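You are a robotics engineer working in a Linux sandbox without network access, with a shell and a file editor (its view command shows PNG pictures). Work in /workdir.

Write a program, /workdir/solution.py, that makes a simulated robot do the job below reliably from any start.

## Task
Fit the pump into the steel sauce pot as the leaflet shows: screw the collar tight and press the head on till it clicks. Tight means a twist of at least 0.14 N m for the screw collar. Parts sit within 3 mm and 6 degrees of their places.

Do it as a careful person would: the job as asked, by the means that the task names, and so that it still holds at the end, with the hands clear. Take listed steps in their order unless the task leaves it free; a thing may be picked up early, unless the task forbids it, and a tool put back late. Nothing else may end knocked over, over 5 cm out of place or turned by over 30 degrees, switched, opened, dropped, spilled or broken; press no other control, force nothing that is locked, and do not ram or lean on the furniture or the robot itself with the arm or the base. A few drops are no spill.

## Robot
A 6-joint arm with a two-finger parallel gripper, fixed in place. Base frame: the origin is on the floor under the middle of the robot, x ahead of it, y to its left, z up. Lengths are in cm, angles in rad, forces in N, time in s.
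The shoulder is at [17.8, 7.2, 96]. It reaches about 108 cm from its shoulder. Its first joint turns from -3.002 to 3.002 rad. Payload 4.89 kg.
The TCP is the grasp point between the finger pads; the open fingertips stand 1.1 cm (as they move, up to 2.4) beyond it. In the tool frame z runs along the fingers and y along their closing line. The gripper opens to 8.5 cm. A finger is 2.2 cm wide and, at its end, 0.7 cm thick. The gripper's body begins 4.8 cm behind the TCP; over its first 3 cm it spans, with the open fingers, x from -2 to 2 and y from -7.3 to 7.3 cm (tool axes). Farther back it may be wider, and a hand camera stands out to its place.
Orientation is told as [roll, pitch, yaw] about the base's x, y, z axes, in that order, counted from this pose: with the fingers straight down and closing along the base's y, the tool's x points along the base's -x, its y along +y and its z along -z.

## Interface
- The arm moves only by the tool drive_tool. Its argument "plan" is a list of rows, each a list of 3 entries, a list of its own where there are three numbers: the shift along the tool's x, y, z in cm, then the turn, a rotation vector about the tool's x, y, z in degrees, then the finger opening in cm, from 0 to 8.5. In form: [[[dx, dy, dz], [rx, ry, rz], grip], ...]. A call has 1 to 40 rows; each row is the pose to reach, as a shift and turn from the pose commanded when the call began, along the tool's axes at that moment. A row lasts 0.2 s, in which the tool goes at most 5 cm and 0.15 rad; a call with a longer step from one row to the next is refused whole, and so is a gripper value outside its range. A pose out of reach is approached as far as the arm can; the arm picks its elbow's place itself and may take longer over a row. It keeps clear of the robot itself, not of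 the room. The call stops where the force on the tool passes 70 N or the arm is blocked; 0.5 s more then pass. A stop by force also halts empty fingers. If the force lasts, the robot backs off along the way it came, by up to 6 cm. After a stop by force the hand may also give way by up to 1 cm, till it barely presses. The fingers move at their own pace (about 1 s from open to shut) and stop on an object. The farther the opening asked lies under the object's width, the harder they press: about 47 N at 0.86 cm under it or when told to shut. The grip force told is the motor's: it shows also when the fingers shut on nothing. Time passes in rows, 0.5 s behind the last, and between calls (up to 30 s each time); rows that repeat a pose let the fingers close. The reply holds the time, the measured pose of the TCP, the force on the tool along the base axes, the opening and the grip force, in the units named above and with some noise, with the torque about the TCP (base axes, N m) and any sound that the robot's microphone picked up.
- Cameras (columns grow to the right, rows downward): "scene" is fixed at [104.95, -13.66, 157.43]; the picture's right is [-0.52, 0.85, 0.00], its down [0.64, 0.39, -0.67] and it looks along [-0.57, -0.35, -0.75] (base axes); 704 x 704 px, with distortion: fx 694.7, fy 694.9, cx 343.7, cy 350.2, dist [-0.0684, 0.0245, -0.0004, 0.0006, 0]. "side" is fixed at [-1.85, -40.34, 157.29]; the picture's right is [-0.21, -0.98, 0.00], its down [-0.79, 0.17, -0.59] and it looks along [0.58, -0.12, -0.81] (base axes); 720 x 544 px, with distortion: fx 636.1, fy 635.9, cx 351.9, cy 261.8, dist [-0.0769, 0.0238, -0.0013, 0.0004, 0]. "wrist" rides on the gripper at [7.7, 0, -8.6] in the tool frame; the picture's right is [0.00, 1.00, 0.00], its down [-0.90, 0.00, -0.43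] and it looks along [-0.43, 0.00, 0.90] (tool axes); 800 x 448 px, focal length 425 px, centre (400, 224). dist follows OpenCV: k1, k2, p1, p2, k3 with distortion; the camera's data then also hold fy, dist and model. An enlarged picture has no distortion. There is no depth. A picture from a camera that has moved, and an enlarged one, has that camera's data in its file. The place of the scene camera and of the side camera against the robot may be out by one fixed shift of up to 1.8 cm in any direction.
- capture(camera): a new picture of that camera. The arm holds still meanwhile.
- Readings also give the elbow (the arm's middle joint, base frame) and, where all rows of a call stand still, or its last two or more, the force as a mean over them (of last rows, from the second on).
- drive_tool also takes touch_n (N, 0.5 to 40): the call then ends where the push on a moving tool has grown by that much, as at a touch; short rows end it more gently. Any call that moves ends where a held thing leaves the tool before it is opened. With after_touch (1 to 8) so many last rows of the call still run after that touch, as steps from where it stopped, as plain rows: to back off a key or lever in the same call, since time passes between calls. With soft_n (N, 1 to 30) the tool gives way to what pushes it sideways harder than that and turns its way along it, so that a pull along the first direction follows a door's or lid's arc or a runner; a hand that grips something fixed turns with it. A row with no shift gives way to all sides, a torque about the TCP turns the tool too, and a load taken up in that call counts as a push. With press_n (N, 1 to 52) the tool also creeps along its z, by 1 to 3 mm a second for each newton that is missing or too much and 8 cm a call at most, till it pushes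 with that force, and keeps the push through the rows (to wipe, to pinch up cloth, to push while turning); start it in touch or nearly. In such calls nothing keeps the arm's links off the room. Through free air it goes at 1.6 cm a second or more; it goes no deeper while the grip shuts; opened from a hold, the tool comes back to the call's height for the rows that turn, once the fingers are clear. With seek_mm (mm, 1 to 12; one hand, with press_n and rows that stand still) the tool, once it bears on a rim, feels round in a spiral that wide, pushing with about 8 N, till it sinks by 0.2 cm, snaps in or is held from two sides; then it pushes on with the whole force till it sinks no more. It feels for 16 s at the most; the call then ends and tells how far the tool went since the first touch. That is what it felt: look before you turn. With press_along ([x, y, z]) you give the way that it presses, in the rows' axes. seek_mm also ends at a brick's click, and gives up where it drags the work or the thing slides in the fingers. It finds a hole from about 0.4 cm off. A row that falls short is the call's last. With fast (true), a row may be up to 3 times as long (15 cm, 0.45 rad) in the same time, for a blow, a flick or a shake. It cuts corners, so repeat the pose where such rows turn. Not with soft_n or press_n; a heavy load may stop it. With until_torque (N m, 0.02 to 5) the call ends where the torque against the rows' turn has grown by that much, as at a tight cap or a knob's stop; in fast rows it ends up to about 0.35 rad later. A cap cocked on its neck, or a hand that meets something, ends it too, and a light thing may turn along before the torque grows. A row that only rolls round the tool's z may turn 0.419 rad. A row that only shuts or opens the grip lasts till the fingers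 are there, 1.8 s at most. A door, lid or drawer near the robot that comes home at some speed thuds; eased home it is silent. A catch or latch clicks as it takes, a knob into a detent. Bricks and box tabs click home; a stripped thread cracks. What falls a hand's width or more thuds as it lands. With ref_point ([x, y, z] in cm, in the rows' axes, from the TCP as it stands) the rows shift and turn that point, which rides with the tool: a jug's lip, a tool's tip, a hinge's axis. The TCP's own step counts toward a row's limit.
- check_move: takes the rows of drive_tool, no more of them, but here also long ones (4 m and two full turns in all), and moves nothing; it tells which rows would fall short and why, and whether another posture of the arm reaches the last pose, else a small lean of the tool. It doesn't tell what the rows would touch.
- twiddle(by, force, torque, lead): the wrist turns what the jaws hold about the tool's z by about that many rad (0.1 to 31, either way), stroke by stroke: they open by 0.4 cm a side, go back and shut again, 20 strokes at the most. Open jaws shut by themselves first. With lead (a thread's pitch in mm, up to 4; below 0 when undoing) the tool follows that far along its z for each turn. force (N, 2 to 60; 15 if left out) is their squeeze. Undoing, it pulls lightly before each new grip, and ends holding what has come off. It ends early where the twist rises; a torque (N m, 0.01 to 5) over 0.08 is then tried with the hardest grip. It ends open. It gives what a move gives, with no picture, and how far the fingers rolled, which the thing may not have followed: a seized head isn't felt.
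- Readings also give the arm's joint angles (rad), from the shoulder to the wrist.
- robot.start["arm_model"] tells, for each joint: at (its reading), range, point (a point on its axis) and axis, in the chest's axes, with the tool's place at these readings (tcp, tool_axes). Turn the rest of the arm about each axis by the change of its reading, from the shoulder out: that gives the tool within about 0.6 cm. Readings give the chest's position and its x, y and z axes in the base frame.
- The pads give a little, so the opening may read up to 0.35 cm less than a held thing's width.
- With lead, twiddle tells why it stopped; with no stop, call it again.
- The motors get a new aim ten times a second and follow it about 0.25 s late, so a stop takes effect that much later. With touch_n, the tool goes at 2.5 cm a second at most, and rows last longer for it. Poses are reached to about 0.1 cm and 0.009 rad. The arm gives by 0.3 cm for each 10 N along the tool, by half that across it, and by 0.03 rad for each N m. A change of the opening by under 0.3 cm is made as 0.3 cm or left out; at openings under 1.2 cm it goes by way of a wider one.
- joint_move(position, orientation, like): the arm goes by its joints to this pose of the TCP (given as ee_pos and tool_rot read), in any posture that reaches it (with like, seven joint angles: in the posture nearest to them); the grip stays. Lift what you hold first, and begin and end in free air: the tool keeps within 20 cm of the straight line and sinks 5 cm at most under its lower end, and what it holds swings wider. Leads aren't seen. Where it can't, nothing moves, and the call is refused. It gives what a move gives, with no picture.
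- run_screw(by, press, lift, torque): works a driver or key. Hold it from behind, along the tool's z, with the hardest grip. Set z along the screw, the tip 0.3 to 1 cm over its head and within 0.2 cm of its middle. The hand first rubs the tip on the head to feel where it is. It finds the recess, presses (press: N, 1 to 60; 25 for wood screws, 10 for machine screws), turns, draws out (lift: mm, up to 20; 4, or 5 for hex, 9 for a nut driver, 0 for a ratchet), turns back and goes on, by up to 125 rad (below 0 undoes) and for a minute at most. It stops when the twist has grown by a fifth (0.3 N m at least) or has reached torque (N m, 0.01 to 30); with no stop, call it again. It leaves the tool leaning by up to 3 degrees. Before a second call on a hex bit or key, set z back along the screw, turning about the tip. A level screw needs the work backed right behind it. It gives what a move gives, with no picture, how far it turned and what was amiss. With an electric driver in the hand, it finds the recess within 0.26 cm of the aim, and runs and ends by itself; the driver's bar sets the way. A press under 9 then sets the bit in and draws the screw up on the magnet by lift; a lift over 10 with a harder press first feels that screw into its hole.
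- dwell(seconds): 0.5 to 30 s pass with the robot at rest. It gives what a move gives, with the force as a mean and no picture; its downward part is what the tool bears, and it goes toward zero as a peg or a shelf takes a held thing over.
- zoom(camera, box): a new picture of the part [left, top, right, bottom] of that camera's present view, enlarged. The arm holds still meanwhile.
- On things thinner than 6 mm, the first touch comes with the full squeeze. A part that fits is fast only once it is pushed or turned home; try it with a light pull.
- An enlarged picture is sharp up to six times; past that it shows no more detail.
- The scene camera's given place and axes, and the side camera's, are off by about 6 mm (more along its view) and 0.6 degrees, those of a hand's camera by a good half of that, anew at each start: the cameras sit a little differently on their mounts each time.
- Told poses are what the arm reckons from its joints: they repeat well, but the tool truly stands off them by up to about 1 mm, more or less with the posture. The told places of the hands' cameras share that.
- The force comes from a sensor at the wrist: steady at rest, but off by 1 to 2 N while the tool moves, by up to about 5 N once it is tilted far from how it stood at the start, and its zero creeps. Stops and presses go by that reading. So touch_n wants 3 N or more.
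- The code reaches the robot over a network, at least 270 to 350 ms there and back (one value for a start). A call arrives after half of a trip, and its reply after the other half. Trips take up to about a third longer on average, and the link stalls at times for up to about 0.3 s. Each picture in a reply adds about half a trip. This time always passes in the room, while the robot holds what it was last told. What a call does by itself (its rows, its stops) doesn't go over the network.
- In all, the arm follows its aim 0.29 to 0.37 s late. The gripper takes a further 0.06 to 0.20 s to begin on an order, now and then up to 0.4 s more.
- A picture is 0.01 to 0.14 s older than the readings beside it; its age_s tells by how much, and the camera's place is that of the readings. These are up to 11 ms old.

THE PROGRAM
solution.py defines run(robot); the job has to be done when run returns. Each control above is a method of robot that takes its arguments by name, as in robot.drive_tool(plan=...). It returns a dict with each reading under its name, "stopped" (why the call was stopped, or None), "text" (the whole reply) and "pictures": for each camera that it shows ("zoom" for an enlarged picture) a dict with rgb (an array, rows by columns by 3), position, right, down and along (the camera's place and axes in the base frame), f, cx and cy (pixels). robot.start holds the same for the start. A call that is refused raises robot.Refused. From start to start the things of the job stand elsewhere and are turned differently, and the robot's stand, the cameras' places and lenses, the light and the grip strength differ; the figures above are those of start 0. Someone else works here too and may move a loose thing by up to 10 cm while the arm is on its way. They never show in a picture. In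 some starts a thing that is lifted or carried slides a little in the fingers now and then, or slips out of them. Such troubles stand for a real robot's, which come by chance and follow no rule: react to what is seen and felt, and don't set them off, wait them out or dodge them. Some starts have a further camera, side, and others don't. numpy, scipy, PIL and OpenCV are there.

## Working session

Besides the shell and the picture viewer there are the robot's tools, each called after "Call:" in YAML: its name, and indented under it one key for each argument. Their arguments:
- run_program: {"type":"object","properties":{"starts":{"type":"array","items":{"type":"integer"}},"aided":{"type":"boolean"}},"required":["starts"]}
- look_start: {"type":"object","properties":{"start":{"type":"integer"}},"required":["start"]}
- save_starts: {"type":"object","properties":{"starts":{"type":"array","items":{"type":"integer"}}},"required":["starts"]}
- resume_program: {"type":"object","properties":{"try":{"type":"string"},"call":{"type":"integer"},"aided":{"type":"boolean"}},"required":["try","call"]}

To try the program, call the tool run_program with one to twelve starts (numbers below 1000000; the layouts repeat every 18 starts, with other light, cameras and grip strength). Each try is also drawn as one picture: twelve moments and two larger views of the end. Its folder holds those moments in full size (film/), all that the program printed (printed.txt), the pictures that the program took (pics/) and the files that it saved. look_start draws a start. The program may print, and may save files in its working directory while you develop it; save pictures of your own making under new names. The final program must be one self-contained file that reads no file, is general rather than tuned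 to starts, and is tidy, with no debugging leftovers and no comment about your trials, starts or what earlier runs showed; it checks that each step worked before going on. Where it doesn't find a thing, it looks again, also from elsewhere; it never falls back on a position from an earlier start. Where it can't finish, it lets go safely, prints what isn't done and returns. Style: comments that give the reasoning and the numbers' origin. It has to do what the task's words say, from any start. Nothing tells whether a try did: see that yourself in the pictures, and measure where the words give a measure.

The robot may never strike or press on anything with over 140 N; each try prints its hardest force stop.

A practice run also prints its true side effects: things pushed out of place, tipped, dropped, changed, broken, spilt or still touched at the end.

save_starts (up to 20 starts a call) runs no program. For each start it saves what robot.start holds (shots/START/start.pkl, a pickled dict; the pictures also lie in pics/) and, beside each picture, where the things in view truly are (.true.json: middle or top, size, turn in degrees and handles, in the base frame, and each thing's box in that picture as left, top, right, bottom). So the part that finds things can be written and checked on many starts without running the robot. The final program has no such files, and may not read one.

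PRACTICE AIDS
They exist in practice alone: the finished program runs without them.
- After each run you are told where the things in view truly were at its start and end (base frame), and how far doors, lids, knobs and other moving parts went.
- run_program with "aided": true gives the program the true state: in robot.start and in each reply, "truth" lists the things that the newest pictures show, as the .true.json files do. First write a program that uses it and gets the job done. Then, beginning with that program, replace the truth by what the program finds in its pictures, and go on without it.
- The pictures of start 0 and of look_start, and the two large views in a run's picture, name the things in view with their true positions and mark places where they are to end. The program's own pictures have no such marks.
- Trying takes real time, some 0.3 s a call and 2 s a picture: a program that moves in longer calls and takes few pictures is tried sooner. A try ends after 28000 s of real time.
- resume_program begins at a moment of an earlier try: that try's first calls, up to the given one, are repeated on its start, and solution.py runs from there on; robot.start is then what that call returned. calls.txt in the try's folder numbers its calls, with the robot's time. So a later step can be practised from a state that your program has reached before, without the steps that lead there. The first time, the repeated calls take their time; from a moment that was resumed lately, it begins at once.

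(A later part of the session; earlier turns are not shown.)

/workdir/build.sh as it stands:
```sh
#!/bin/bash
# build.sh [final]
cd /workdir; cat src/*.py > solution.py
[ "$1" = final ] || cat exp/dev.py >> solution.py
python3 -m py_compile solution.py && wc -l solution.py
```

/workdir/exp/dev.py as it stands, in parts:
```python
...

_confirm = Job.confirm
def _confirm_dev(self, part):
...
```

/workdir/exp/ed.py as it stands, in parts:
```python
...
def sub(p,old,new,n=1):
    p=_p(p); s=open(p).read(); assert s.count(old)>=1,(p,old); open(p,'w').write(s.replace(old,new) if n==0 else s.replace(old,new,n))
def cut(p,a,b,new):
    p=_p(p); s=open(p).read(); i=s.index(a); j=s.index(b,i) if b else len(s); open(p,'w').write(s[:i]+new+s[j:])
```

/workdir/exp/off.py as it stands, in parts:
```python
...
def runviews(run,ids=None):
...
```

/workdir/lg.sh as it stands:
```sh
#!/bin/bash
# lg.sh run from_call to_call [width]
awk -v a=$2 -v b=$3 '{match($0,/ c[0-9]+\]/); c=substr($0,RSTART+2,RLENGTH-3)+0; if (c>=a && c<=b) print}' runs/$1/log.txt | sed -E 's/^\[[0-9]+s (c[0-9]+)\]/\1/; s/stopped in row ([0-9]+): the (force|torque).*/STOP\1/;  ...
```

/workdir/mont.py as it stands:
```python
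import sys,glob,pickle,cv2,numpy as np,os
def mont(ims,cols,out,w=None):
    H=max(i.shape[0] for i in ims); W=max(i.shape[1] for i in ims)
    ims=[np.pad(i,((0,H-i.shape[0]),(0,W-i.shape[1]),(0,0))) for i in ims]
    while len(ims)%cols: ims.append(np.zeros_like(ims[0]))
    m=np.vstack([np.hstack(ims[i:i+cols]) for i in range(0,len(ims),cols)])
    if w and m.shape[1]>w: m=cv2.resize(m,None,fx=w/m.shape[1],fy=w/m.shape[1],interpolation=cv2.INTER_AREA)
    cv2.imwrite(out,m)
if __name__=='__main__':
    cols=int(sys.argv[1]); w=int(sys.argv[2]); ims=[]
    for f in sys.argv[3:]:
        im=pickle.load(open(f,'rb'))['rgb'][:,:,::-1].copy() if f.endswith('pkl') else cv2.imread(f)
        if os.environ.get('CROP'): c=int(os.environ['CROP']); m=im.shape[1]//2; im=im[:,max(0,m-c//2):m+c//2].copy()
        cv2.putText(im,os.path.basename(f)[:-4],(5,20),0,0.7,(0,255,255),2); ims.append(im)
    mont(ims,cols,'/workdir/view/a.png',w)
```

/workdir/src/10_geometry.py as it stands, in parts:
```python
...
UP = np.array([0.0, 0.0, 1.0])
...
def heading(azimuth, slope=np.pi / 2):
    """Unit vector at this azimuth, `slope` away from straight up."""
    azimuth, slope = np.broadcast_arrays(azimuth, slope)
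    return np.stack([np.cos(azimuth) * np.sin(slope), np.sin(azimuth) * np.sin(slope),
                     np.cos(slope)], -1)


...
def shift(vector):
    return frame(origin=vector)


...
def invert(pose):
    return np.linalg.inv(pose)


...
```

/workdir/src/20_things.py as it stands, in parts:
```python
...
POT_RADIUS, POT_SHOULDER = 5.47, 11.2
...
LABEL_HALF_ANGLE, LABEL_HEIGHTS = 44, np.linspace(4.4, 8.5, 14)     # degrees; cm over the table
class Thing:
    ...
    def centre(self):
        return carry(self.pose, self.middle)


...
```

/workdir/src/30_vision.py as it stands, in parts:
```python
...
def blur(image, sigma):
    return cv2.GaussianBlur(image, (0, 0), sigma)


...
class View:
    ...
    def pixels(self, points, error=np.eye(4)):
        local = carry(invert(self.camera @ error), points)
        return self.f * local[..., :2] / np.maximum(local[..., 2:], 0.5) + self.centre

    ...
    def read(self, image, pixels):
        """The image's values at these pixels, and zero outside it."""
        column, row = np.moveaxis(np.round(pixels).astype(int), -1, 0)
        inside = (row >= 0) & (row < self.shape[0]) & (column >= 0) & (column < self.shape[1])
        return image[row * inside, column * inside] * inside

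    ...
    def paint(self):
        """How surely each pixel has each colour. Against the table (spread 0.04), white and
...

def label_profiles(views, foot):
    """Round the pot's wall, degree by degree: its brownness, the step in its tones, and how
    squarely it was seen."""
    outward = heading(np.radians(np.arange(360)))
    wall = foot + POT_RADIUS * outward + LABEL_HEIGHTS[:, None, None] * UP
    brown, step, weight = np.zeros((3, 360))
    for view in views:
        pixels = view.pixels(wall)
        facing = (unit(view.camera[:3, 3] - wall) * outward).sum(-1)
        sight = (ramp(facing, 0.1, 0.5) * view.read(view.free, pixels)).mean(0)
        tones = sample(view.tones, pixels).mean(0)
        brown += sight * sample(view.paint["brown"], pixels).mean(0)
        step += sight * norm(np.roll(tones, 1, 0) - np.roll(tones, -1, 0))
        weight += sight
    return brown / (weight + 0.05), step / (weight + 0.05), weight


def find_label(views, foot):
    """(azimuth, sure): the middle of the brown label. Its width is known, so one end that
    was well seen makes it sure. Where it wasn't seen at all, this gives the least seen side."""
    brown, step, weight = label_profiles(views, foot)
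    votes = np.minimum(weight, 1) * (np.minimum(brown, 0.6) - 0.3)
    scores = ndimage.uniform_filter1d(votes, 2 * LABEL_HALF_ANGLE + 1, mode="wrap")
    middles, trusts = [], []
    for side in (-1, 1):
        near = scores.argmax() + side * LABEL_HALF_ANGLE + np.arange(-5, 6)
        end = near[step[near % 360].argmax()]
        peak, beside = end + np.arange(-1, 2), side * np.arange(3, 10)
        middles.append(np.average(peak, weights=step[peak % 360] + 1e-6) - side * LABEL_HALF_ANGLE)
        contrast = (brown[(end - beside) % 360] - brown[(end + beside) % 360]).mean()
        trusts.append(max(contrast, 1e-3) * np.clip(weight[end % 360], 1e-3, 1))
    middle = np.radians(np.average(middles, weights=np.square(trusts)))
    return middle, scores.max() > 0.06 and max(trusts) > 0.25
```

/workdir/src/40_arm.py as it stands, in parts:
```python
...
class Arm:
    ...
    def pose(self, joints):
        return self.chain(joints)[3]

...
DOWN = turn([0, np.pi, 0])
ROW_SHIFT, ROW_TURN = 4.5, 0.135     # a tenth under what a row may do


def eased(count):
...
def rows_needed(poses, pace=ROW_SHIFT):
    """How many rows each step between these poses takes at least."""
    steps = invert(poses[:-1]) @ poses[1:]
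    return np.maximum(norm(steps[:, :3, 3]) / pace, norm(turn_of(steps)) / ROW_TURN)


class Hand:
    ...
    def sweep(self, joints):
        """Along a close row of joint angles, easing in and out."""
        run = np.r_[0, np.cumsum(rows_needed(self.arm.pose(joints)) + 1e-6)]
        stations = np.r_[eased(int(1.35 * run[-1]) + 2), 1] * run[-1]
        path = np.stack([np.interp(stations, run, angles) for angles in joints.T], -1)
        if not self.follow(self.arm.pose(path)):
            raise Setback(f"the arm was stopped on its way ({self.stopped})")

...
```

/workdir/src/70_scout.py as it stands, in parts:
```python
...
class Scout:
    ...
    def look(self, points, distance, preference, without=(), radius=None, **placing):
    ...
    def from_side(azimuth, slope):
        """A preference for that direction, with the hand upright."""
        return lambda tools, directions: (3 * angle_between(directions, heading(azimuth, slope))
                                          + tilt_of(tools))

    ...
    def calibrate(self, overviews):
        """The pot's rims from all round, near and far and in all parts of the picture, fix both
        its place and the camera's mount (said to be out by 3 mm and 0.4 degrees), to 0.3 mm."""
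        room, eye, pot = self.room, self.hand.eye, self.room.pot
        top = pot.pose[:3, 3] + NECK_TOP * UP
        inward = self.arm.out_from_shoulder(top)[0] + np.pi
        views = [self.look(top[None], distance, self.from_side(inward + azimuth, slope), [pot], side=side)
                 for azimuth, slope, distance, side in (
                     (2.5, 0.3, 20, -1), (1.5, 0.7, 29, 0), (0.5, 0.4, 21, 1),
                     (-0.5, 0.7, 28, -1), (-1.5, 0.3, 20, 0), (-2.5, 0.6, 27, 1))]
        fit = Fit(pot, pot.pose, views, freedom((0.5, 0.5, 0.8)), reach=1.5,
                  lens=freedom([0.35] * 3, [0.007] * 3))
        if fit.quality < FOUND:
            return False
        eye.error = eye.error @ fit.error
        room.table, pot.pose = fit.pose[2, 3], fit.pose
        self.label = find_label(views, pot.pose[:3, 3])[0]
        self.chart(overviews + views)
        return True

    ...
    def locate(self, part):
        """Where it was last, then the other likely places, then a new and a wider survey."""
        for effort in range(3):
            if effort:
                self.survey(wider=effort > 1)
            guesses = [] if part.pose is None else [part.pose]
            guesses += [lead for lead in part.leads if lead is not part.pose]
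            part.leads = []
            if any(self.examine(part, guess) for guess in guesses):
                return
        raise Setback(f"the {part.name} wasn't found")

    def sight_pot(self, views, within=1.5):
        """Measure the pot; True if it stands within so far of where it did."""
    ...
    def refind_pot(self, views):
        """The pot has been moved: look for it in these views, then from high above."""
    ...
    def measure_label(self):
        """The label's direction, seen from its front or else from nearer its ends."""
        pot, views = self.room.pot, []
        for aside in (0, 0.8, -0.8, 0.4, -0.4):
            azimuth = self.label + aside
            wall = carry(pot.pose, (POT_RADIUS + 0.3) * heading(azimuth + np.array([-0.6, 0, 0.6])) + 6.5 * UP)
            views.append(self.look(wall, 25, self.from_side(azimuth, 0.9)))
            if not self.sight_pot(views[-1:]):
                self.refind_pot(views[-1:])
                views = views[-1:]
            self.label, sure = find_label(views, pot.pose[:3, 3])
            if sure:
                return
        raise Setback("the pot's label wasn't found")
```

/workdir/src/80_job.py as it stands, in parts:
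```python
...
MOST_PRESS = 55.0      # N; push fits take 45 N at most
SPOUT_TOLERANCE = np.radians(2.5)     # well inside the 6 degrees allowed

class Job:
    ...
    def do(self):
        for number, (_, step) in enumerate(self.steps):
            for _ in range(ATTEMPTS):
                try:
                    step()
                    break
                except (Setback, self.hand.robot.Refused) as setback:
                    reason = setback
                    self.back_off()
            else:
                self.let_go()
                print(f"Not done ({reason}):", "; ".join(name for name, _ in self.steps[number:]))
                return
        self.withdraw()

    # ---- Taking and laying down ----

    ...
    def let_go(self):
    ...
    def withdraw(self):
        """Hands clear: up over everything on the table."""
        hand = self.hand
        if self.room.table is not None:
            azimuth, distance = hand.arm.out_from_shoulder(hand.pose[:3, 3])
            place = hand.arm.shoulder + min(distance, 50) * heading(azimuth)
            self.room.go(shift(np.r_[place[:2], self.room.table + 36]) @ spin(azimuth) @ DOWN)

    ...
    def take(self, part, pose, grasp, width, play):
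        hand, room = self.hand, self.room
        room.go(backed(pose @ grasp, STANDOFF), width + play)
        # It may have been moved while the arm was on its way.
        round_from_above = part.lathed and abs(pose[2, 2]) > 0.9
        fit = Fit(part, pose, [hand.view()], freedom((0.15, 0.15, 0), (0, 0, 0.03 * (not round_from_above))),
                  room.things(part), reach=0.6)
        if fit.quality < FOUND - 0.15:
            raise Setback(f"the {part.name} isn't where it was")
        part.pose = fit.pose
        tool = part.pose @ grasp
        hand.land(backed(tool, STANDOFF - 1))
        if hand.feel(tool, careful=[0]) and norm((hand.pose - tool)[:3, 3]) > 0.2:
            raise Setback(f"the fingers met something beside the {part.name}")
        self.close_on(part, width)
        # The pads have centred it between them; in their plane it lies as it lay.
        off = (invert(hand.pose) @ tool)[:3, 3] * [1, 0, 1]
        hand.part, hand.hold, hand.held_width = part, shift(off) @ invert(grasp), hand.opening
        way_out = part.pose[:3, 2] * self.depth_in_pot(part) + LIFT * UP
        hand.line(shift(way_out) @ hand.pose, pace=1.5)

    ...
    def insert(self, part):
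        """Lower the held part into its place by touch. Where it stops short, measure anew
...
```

```bash
cd /workdir && python - <<'E'
import sys
sys.path.insert(0,'exp')
from ed import *
cut('30','def label_profiles(views, foot):','        pixels = view.pixels(wall)\n        facing','''def label_profiles(sightings):
    """Round the pot's wall, degree by degree: its brownness, the step in its tones, and how
    squarely it was seen. A sighting is a view and where the pot's foot stood in it."""
    outward = heading(np.radians(np.arange(360)))
    brown, step, weight = np.zeros((3, 360))
    for view, foot in sightings:
        wall = foot + POT_RADIUS * outward + LABEL_HEIGHTS[:, None, None] * UP
''')
sub('30','def find_label(views, foot):','def find_label(sightings):')
sub('30','label_profiles(views, foot)\n    votes','label_profiles(sightings)\n    votes')
sub('70','find_label(views, pot.pose[:3, 3])[0]','find_label([(view, pot.pose[:3, 3]) for view in views])[0]')
sub('70','''        pot, views = self.room.pot, []
        for aside''','''        pot, sightings = self.room.pot, []
        for aside''')
sub('70','''            views.append(self.look(wall, 25, self.from_side(azimuth, 0.9)))
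            if not self.sight_pot(views[-1:]):
                self.refind_pot(views[-1:])
                views = views[-1:]
            self.label, sure = find_label(views, pot.pose[:3, 3])
''','''            view = self.look(wall, 25, self.from_side(azimuth, 0.9))
            if not self.sight_pot([view]):
                self.refind_pot([view])
                sightings = []
                continue
            sightings.append((view, pot.pose[:3, 3]))
            self.label, sure = find_label(sightings)
''')
sub('80','np.radians(2.5)     # well','np.radians(2.0)     # well')
sub('70','''            guesses = [] if part.pose is None else [part.pose]
''','''            # A part that was last known in the air may have bounced anywhere.
            guesses = [] if part.pose is None or part.centre[2] > self.room.table + 6.8 else [part.pose]
''')
sub('80','''        hand.part, hand.hold, hand.held_width = part, shift(off) @ invert(grasp), hand.opening
''','''        hand.part, hand.hold, hand.held_width = part, shift(off) @ invert(grasp), hand.opening
        part.leads = []
''')
sub('40','''        """Along a close row of joint angles, easing in and out."""
        run = np.r_[0, np.cumsum(rows_needed(self.arm.pose(joints)) + 1e-6)]
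''','''        """Along a close row of joint angles, easing in and out; slowly with a part in the hand."""
        pace = CARRYING_PACE if self.part else ROW_SHIFT
        run = np.r_[0, np.cumsum(rows_needed(self.arm.pose(joints), pace) + 1e-6)]
''')
sub('40','''ROW_SHIFT, ROW_TURN = 4.5, 0.135     # a tenth under what a row may do
''','''ROW_SHIFT, ROW_TURN = 4.5, 0.135     # a tenth under what a row may do
CARRYING_PACE = 2.6                  # cm a row: a part that slips isn't flung off the table
''')
sub('80','''                return
        self.withdraw()
''','''                return
        self.let_go()
''')
s=open('exp/dev.py').read(); s=s[:s.index('_confirm = Job.confirm')]; open('exp/dev.py','w').write(s)
E
cat exp/ed.py; grep -n "def label_profiles" -A16 src/30_vision.py; ./build.sh; python -c "import solution"
```

```text
import os; os.chdir('/workdir')
def _p(p): return p if '/' in p else [f'src/{f}' for f in sorted(os.listdir('src')) if f.startswith(p)][0]
def sub(p,old,new,n=1):
    p=_p(p); s=open(p).read(); assert s.count(old)>=1,(p,old); open(p,'w').write(s.replace(old,new) if n==0 else s.replace(old,new,n))
def cut(p,a,b,new):
    p=_p(p); s=open(p).read(); i=s.index(a); j=s.index(b,i) if b else len(s); open(p,'w').write(s[:i]+new+s[j:])
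402:def label_profiles(sightings):
403-    """Round the pot's wall, degree by degree: its brownness, the step in its tones, and how
404-    squarely it was seen. A sighting is a view and where the pot's foot stood in it."""
405-    outward = heading(np.radians(np.arange(360)))
406-    brown, step, weight = np.zeros((3, 360))
407-    for view, foot in sightings:
408-        wall = foot + POT_RADIUS * outward + LABEL_HEIGHTS[:, None, None] * UP
409-        pixels = view.pixels(wall)
410-        facing = (unit(view.camera[:3, 3] - wall) * outward).sum(-1)
411-        sight = (ramp(facing, 0.1, 0.5) * view.read(view.free, pixels)).mean(0)
412-        tones = sample(view.tones, pixels).mean(0)
413-        brown += sight * sample(view.paint["brown"], pixels).mean(0)
414-        step += sight * norm(np.roll(tones, 1, 0) - np.roll(tones, -1, 0))
415-        weight += sight
416-    return brown / (weight + 0.05), step / (weight + 0.05), weight
417-
418-
2065 solution.py
```

Call:
run_program:
  starts: [1,2,3,4,6,7,10,11,12,13,14,15]
  aided: true

```text
start 1: the program ran to its end; ended at 646 s after 252 calls; force stops 0; side effects: none; picture: runs/018_start1/film.png
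truly, at the start (base frame, cm): steel sauce pot middle [52.8, -40.6, 80.3], turned -149.0 degrees; pump barrel middle [83.2, -48.0, 75.3], turned 118.0 degrees; pump spring middle [57.4, -53.2, 75.8], turned 45.0 degrees; pump plunger middle [56.6, -58.2, 77.3], turned -106.0 degrees; screw collar middle [37.8, -54.6, 75.7], turned -128.0 degrees; pump head middle [36.6, -45.6, 75.5], turned 128.0 degrees
truly, at the end (base frame, cm): steel sauce pot middle [52.8, -40.6, 80.3], turned -149.0 degrees; pump barrel middle [52.9, -40.6, 82.6], turned -90.0 degrees; pump spring middle [53.0, -40.4, 84.0], turned 63.0 degrees; pump plunger middle [52.8, -40.5, 89.1], turned -121.0 degrees; screw collar middle [52.8, -40.6, 87.0], turned -122.0 degrees; pump head middle [51.6, -38.6, 92.9], turned -149.0 degrees
end 646s pics 62 cpu 63

start 2: the program ran to its end; ended at 568 s after 233 calls; force stops 0; side effects: none; picture: runs/018_start2/film.png
truly, at the start (base frame, cm): steel sauce pot middle [47.6, -43.7, 80.3], turned -177.0 degrees; pump barrel middle [76.3, -49.6, 75.3], turned 26.0 degrees; pump spring middle [51.7, -53.3, 75.8], turned -164.0 degrees; pump plunger middle [88.2, -45.1, 77.3], turned -153.0 degrees; screw collar middle [59.6, -58.6, 75.7], turned 163.0 degrees; pump head middle [50.0, -63.1, 75.5], turned 103.0 degrees
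truly, at the end (base frame, cm): steel sauce pot middle [47.5, -43.7, 80.3], turned -178.0 degrees; pump barrel middle [47.5, -43.7, 82.6], turned -5.0 degrees; pump spring middle [47.3, -43.8, 84.0], turned -158.0 degrees; pump plunger middle [47.5, -43.7, 89.1], turned 131.0 degrees; screw collar middle [47.5, -43.7, 87.0], turned 146.0 degrees; pump head middle [47.4, -41.4, 92.9], turned -178.0 degrees
end 568s pics 56 cpu 60

start 3: the program ran to its end; ended at 623 s after 248 calls; force stops 0; side effects: none; picture: runs/018_start3/film.png
truly, at the start (base frame, cm): steel sauce pot middle [58.7, -51.3, 80.3], turned -115.0 degrees; pump barrel middle [67.2, -61.0, 75.3], turned 115.0 degrees; pump spring middle [83.0, -57.0, 75.8], turned 38.0 degrees; pump plunger middle [78.9, -32.9, 77.3], turned -67.0 degrees; screw collar middle [57.6, -37.4, 75.7], turned 30.0 degrees; pump head middle [42.7, -59.5, 75.5], turned -53.0 degrees; fountain crown middle [-3.5, -51.8, 75.3], turned 0.0 degrees; fountain basin middle [-16.5, -39.3, 75.5], turned 180.0 degrees; large tier middle [-18.0, -58.3, 75.5], turned -180.0 degrees
truly, at the end (base frame, cm): steel sauce pot middle [58.7, -51.3, 80.3], turned -115.0 degrees; pump barrel middle [58.6, -51.3, 82.6], turned -7.0 degrees; pump spring middle [58.5, -51.3, 84.0], turned 55.0 degrees; pump plunger middle [58.6, -51.3, 89.1], turned -84.0 degrees; screw collar middle [58.7, -51.3, 87.0], turned 47.0 degrees; pump head middle [56.5, -50.4, 92.9], turned -115.0 degrees
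221s c75 fetch: there is no room to take the spring
end 623s pics 62 cpu 68

start 4: the program ran to its end; ended at 570 s after 223 calls; force stops 0; side effects: none; picture: runs/018_start4/film.png
truly, at the start (base frame, cm): steel sauce pot middle [45.4, -48.5, 80.3], turned -113.0 degrees; pump barrel middle [80.9, -46.7, 75.3], turned -135.0 degrees; pump spring middle [62.4, -26.8, 74.8], turned -176.0 degrees; pump plunger middle [47.3, -31.1, 77.3], turned 8.0 degrees; screw collar middle [32.3, -38.0, 75.7], turned 136.0 degrees; pump head middle [18.4, -51.2, 75.5], turned -77.0 degrees; pump parts stand middle [62.1, -33.6, 76.2], turned -169.0 degrees
truly, at the end (base frame, cm): steel sauce pot middle [45.4, -48.6, 80.3], turned -113.0 degrees; pump barrel middle [45.4, -48.6, 82.6], turned 134.0 degrees; pump spring middle [45.4, -48.7, 84.0], turned 36.0 degrees; pump plunger middle [45.4, -48.6, 89.1], turned 14.0 degrees; screw collar middle [45.4, -48.6, 87.0], turned 119.0 degrees; pump head middle [43.3, -47.7, 92.9], turned -113.0 degrees
end 570s pics 57 cpu 60

start 6: the program ran to its end; ended at 720 s after 286 calls; force stops 0; side effects: none; picture: runs/018_start6/film.png
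truly, at the start (base frame, cm): steel sauce pot middle [46.3, -60.5, 80.3], turned 5.0 degrees; pump barrel middle [65.1, -34.8, 75.3], turned -50.0 degrees; pump spring middle [58.3, -56.2, 75.8], turned -91.0 degrees; pump plunger middle [82.3, -45.3, 77.3], turned 24.0 degrees; screw collar middle [54.1, -46.6, 75.7], turned -28.0 degrees; pump head middle [36.2, -39.5, 75.5], turned -145.0 degrees; fountain crown middle [-3.5, -56.8, 75.3], turned 0.0 degrees; fountain basin middle [-16.5, -44.3, 75.5], turned 180.0 degrees; large tier middle [-18.0, -63.3, 75.5], turned -180.0 degrees
truly, at the end (base frame, cm): steel sauce pot middle [46.3, -60.5, 80.3], turned 4.0 degrees; pump barrel middle [46.3, -60.4, 82.6], turned -17.0 degrees; pump spring middle [46.4, -60.5, 84.0], turned -121.0 degrees; pump plunger middle [46.3, -60.5, 89.1], turned -20.0 degrees; screw collar middle [46.3, -60.5, 87.0], turned -50.0 degrees; pump head middle [46.5, -62.7, 93.0], turned 4.0 degrees
483s c188 sight: the head slipped out of the fingers
544s c213 take: the head slipped out of the fingers
589s c229 sight: the head slipped out of the fingers
end 720s pics 77 cpu 76

start 7: the program ran to its end; ended at 742 s after 280 calls; force stops 0; side effects: none; picture: runs/018_start7/film.png
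truly, at the start (base frame, cm): steel sauce pot middle [31.6, 47.2, 80.3], turned -140.0 degrees; pump barrel middle [31.6, 58.5, 75.3], turned -114.0 degrees; pump spring middle [51.0, 52.9, 75.8], turned 14.0 degrees; pump plunger middle [45.8, 38.4, 77.3], turned -163.0 degrees; screw collar middle [34.0, 31.7, 75.7], turned -35.0 degrees; pump head middle [43.7, 30.4, 75.5], turned 113.0 degrees; leaflet middle [72.3, 40.8, 87.3], turned -72.0 degrees; fountain crown middle [46.8, -8.5, 75.3], turned 90.0 degrees
truly, at the end (base frame, cm): steel sauce pot middle [31.6, 47.2, 80.3], turned -140.0 degrees; pump barrel middle [31.6, 47.3, 82.6], turned -92.0 degrees; pump spring middle [31.5, 47.3, 84.0], turned 33.0 degrees; pump plunger middle [31.6, 47.3, 89.1], turned -134.0 degrees; screw collar middle [31.6, 47.2, 87.0], turned -35.0 degrees; pump head middle [44.4, 36.4, 75.5], turned -59.0 degrees; leaflet middle [72.3, 40.8, 87.3], turned -72.0 degrees
297s c116 take: the collar isn't where it was
550s c211 sight: the head slipped out of the fingers
596s c229 fetch: there is no room to take the head
618s c237 fetch: there is no room to take the head
640s c245 fetch: there is no room to take the head
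663s c253 fetch: there is no room to take the head
685s c261 fetch: there is no room to take the head
708s c269 fetch: there is no room to take the head
730s c277 fetch: there is no room to take the head
Not done (there is no room to take the head): press the head on; turn the spout over the label
end 742s pics 80 cpu 106

start 10: the program ran to its end; ended at 1670 s after 525 calls; force stops 0; side effects: sp barrel on the floor; fountain leaflet was pushed out of place; picture: runs/018_start10/film.png
truly, at the start (base frame, cm): steel sauce pot middle [62.6, -42.0, 80.3], turned -42.0 degrees; pump barrel middle [90.4, -39.8, 76.2], turned 117.0 degrees; pump spring middle [74.7, -53.9, 75.8], turned -22.0 degrees; pump plunger middle [42.8, -53.9, 77.3], turned 169.0 degrees; screw collar middle [52.7, -60.3, 75.7], turned -99.0 degrees; pump head middle [66.0, -61.5, 75.5], turned 87.0 degrees
truly, at the end (base frame, cm): steel sauce pot middle [62.6, -42.0, 80.3], turned -42.0 degrees; pump barrel middle [54.2, -26.4, 1.3], turned -77.0 degrees; pump spring middle [74.7, -53.9, 75.8], turned -22.0 degrees; pump plunger middle [42.8, -53.9, 77.3], turned 169.0 degrees; screw collar middle [52.7, -60.3, 75.7], turned -99.0 degrees; pump head middle [66.0, -61.5, 75.5], turned 87.0 degrees; leaflet middle [-32.1, -87.6, 87.3], turned -178.0 degrees; large tier middle [-13.0, -63.3, 75.5], turned 180.0 degrees; white auger middle [-48.5, -64.3, 81.9], turned -180.0 degrees; fountain base middle [-33.0, -53.3, 78.1], turned 180.0 degrees; tower tube middle [-54.3, -64.3, 82.4], turned 180.0 degrees; drying stand middle [-51.5, -64.3, 75.3], turned 180.0 degrees; fountain crown middle [1.5, -56.8, 75.3], turned 0.0 degrees; fountain basin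 middle [-11.5, -44.3, 75.5], turned 180.0 degrees; small tier middle [-49.5, -49.8, 75.5], turned 180.0 degrees
85s c29 take: the barrel isn't where it was
338s c113 examine: there is no clear way for the arm
525s c171 examine: there is no clear way for the arm
718s c229 examine: there is no clear way for the arm
958s c304 locate: the barrel wasn't found
1199s c379 locate: the barrel wasn't found
1442s c454 locate: the barrel wasn't found
1663s c522 examine: there is no clear way for the arm
Not done (there is no clear way for the arm): set the barrel into the pot; drop the spring into the barrel; set the plunger on the spring; put the collar on; screw the collar tight; press the head on; turn the spout over the label
end 1670s pics 247 cpu 324

start 11: the program ran to its end; ended at 655 s after 257 calls; force stops 0; side effects: none; picture: runs/018_start11/film.png
truly, at the start (base frame, cm): steel sauce pot middle [44.4, 50.9, 80.3], turned -109.0 degrees; pump barrel middle [36.0, 83.9, 75.3], turned 76.0 degrees; pump spring middle [41.0, 63.9, 76.8], turned -36.0 degrees; pump plunger middle [55.4, 36.7, 77.3], turned 9.0 degrees; screw collar middle [42.1, 33.6, 75.7], turned -37.0 degrees; pump head middle [30.2, 55.1, 75.5], turned -127.0 degrees; fountain crown middle [46.8, -8.5, 75.3], turned 90.0 degrees; leaflet middle [71.0, 40.8, 87.3], turned -85.0 degrees
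truly, at the end (base frame, cm): steel sauce pot middle [44.4, 50.9, 80.3], turned -110.0 degrees; pump spring middle [44.2, 50.8, 84.0], turned -55.0 degrees; pump plunger middle [44.3, 50.8, 89.1], turned 19.0 degrees; screw collar middle [44.4, 50.9, 87.0], turned -59.0 degrees; pump head middle [42.1, 51.6, 92.9], turned -109.0 degrees
end 654s pics 60 cpu 63

start 12: the program ran to its end; ended at 711 s after 296 calls; force stops 0; side effects: none; picture: runs/018_start12/film.png
truly, at the start (base frame, cm): steel sauce pot middle [31.5, 43.3, 80.3], turned 88.0 degrees; pump barrel middle [45.5, 56.4, 75.3], turned -60.0 degrees; pump spring middle [43.1, 46.4, 75.8], turned 100.0 degrees; pump plunger middle [55.8, 60.7, 77.3], turned -13.0 degrees; screw collar middle [49.6, 41.7, 75.7], turned 56.0 degrees; pump head middle [38.0, 29.6, 75.5], turned -147.0 degrees; fountain crown middle [46.8, -3.5, 75.3], turned 90.0 degrees
truly, at the end (base frame, cm): steel sauce pot middle [31.6, 43.3, 80.3], turned 88.0 degrees; pump barrel middle [31.6, 43.3, 82.6], turned -139.0 degrees; pump spring middle [31.5, 43.3, 84.0], turned 120.0 degrees; pump plunger middle [31.6, 43.3, 89.1], turned -55.0 degrees; screw collar middle [31.6, 43.3, 87.0], turned 56.0 degrees; pump head middle [33.9, 43.3, 92.8], turned 88.0 degrees
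581s c238 fit: the head doesn't sit right
end 711s pics 67 cpu 62

start 13: the program ran to its end; ended at 571 s after 243 calls; force stops 0; side effects: none; picture: runs/018_start13/film.png
truly, at the start (base frame, cm): steel sauce pot middle [53.1, 63.5, 80.3], turned 90.0 degrees; pump barrel middle [47.5, 49.8, 75.3], turned -12.0 degrees; pump spring middle [28.3, 67.7, 75.8], turned 167.0 degrees; pump plunger middle [54.9, 54.2, 77.3], turned 78.0 degrees; screw collar middle [49.0, 36.2, 75.7], turned -9.0 degrees; pump head middle [35.9, 55.3, 75.5], turned -40.0 degrees
truly, at the end (base frame, cm): steel sauce pot middle [53.1, 63.5, 80.3], turned 90.0 degrees; pump barrel middle [53.1, 63.5, 82.6], turned 91.0 degrees; pump spring middle [53.3, 63.5, 84.0], turned 122.0 degrees; pump plunger middle [53.1, 63.4, 89.1], turned 64.0 degrees; screw collar middle [53.1, 63.5, 87.0], turned -30.0 degrees; pump head middle [55.5, 63.5, 92.9], turned 90.0 degrees
end 570s pics 61 cpu 64

start 14: the program ran to its end; ended at 557 s after 233 calls; force stops 0; side effects: none; picture: runs/018_start14/film.png
truly, at the start (base frame, cm): steel sauce pot middle [40.8, -57.7, 80.3], turned 169.0 degrees; pump barrel middle [72.8, -53.7, 75.6], turned 34.0 degrees; pump spring middle [61.8, -60.4, 75.8], turned 56.0 degrees; pump plunger middle [50.9, -46.5, 77.3], turned 3.0 degrees; screw collar middle [48.3, -72.3, 75.7], turned -103.0 degrees; pump head middle [27.3, -51.5, 75.5], turned 9.0 degrees
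truly, at the end (base frame, cm): steel sauce pot middle [40.8, -57.7, 80.3], turned 169.0 degrees; pump barrel middle [40.9, -57.7, 82.6], turned -46.0 degrees; pump spring middle [40.9, -57.8, 84.0], turned 64.0 degrees; pump plunger middle [40.9, -57.7, 89.1], turned -5.0 degrees; screw collar middle [40.8, -57.7, 87.0], turned -77.0 degrees; pump head middle [41.3, -55.5, 92.9], turned 169.0 degrees
end 557s pics 56 cpu 60

start 15: the program ran to its end; ended at 842 s after 314 calls; force stops 0; side effects: none; picture: runs/018_start15/film.png
truly, at the start (base frame, cm): steel sauce pot middle [31.5, 43.4, 80.3], turned -172.0 degrees; pump barrel middle [52.4, 55.4, 75.3], turned -49.0 degrees; pump spring middle [33.9, 65.6, 75.8], turned -32.0 degrees; pump plunger middle [54.7, 55.5, 77.3], turned -128.0 degrees; screw collar middle [46.2, 40.4, 75.7], turned 41.0 degrees; pump head middle [49.9, 28.3, 75.5], turned -158.0 degrees; leaflet middle [72.3, 61.5, 87.3], turned -95.0 degrees
truly, at the end (base frame, cm): steel sauce pot middle [31.5, 43.5, 80.3], turned -173.0 degrees; pump barrel middle [31.5, 43.5, 82.6], turned -136.0 degrees; pump spring middle [31.4, 43.5, 84.0], turned 4.0 degrees; pump plunger middle [31.6, 43.5, 89.1], turned -98.0 degrees; screw collar middle [31.5, 43.5, 87.0], turned 65.0 degrees; pump head middle [55.0, 54.4, 75.5], turned 63.0 degrees
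208s c75 sight: the spring slipped out of the fingers
650s c244 sight: the head slipped out of the fingers
704s c263 fetch: there is no room to take the head
726s c271 fetch: there is no room to take the head
746s c279 fetch: there is no room to take the head
767s c287 fetch: there is no room to take the head
787s c295 fetch: there is no room to take the head
807s c303 fetch: there is no room to take the head
828s c311 fetch: there is no room to take the head
Not done (there is no room to take the head): press the head on; turn the spout over the label
end 842s pics 88 cpu 117
```

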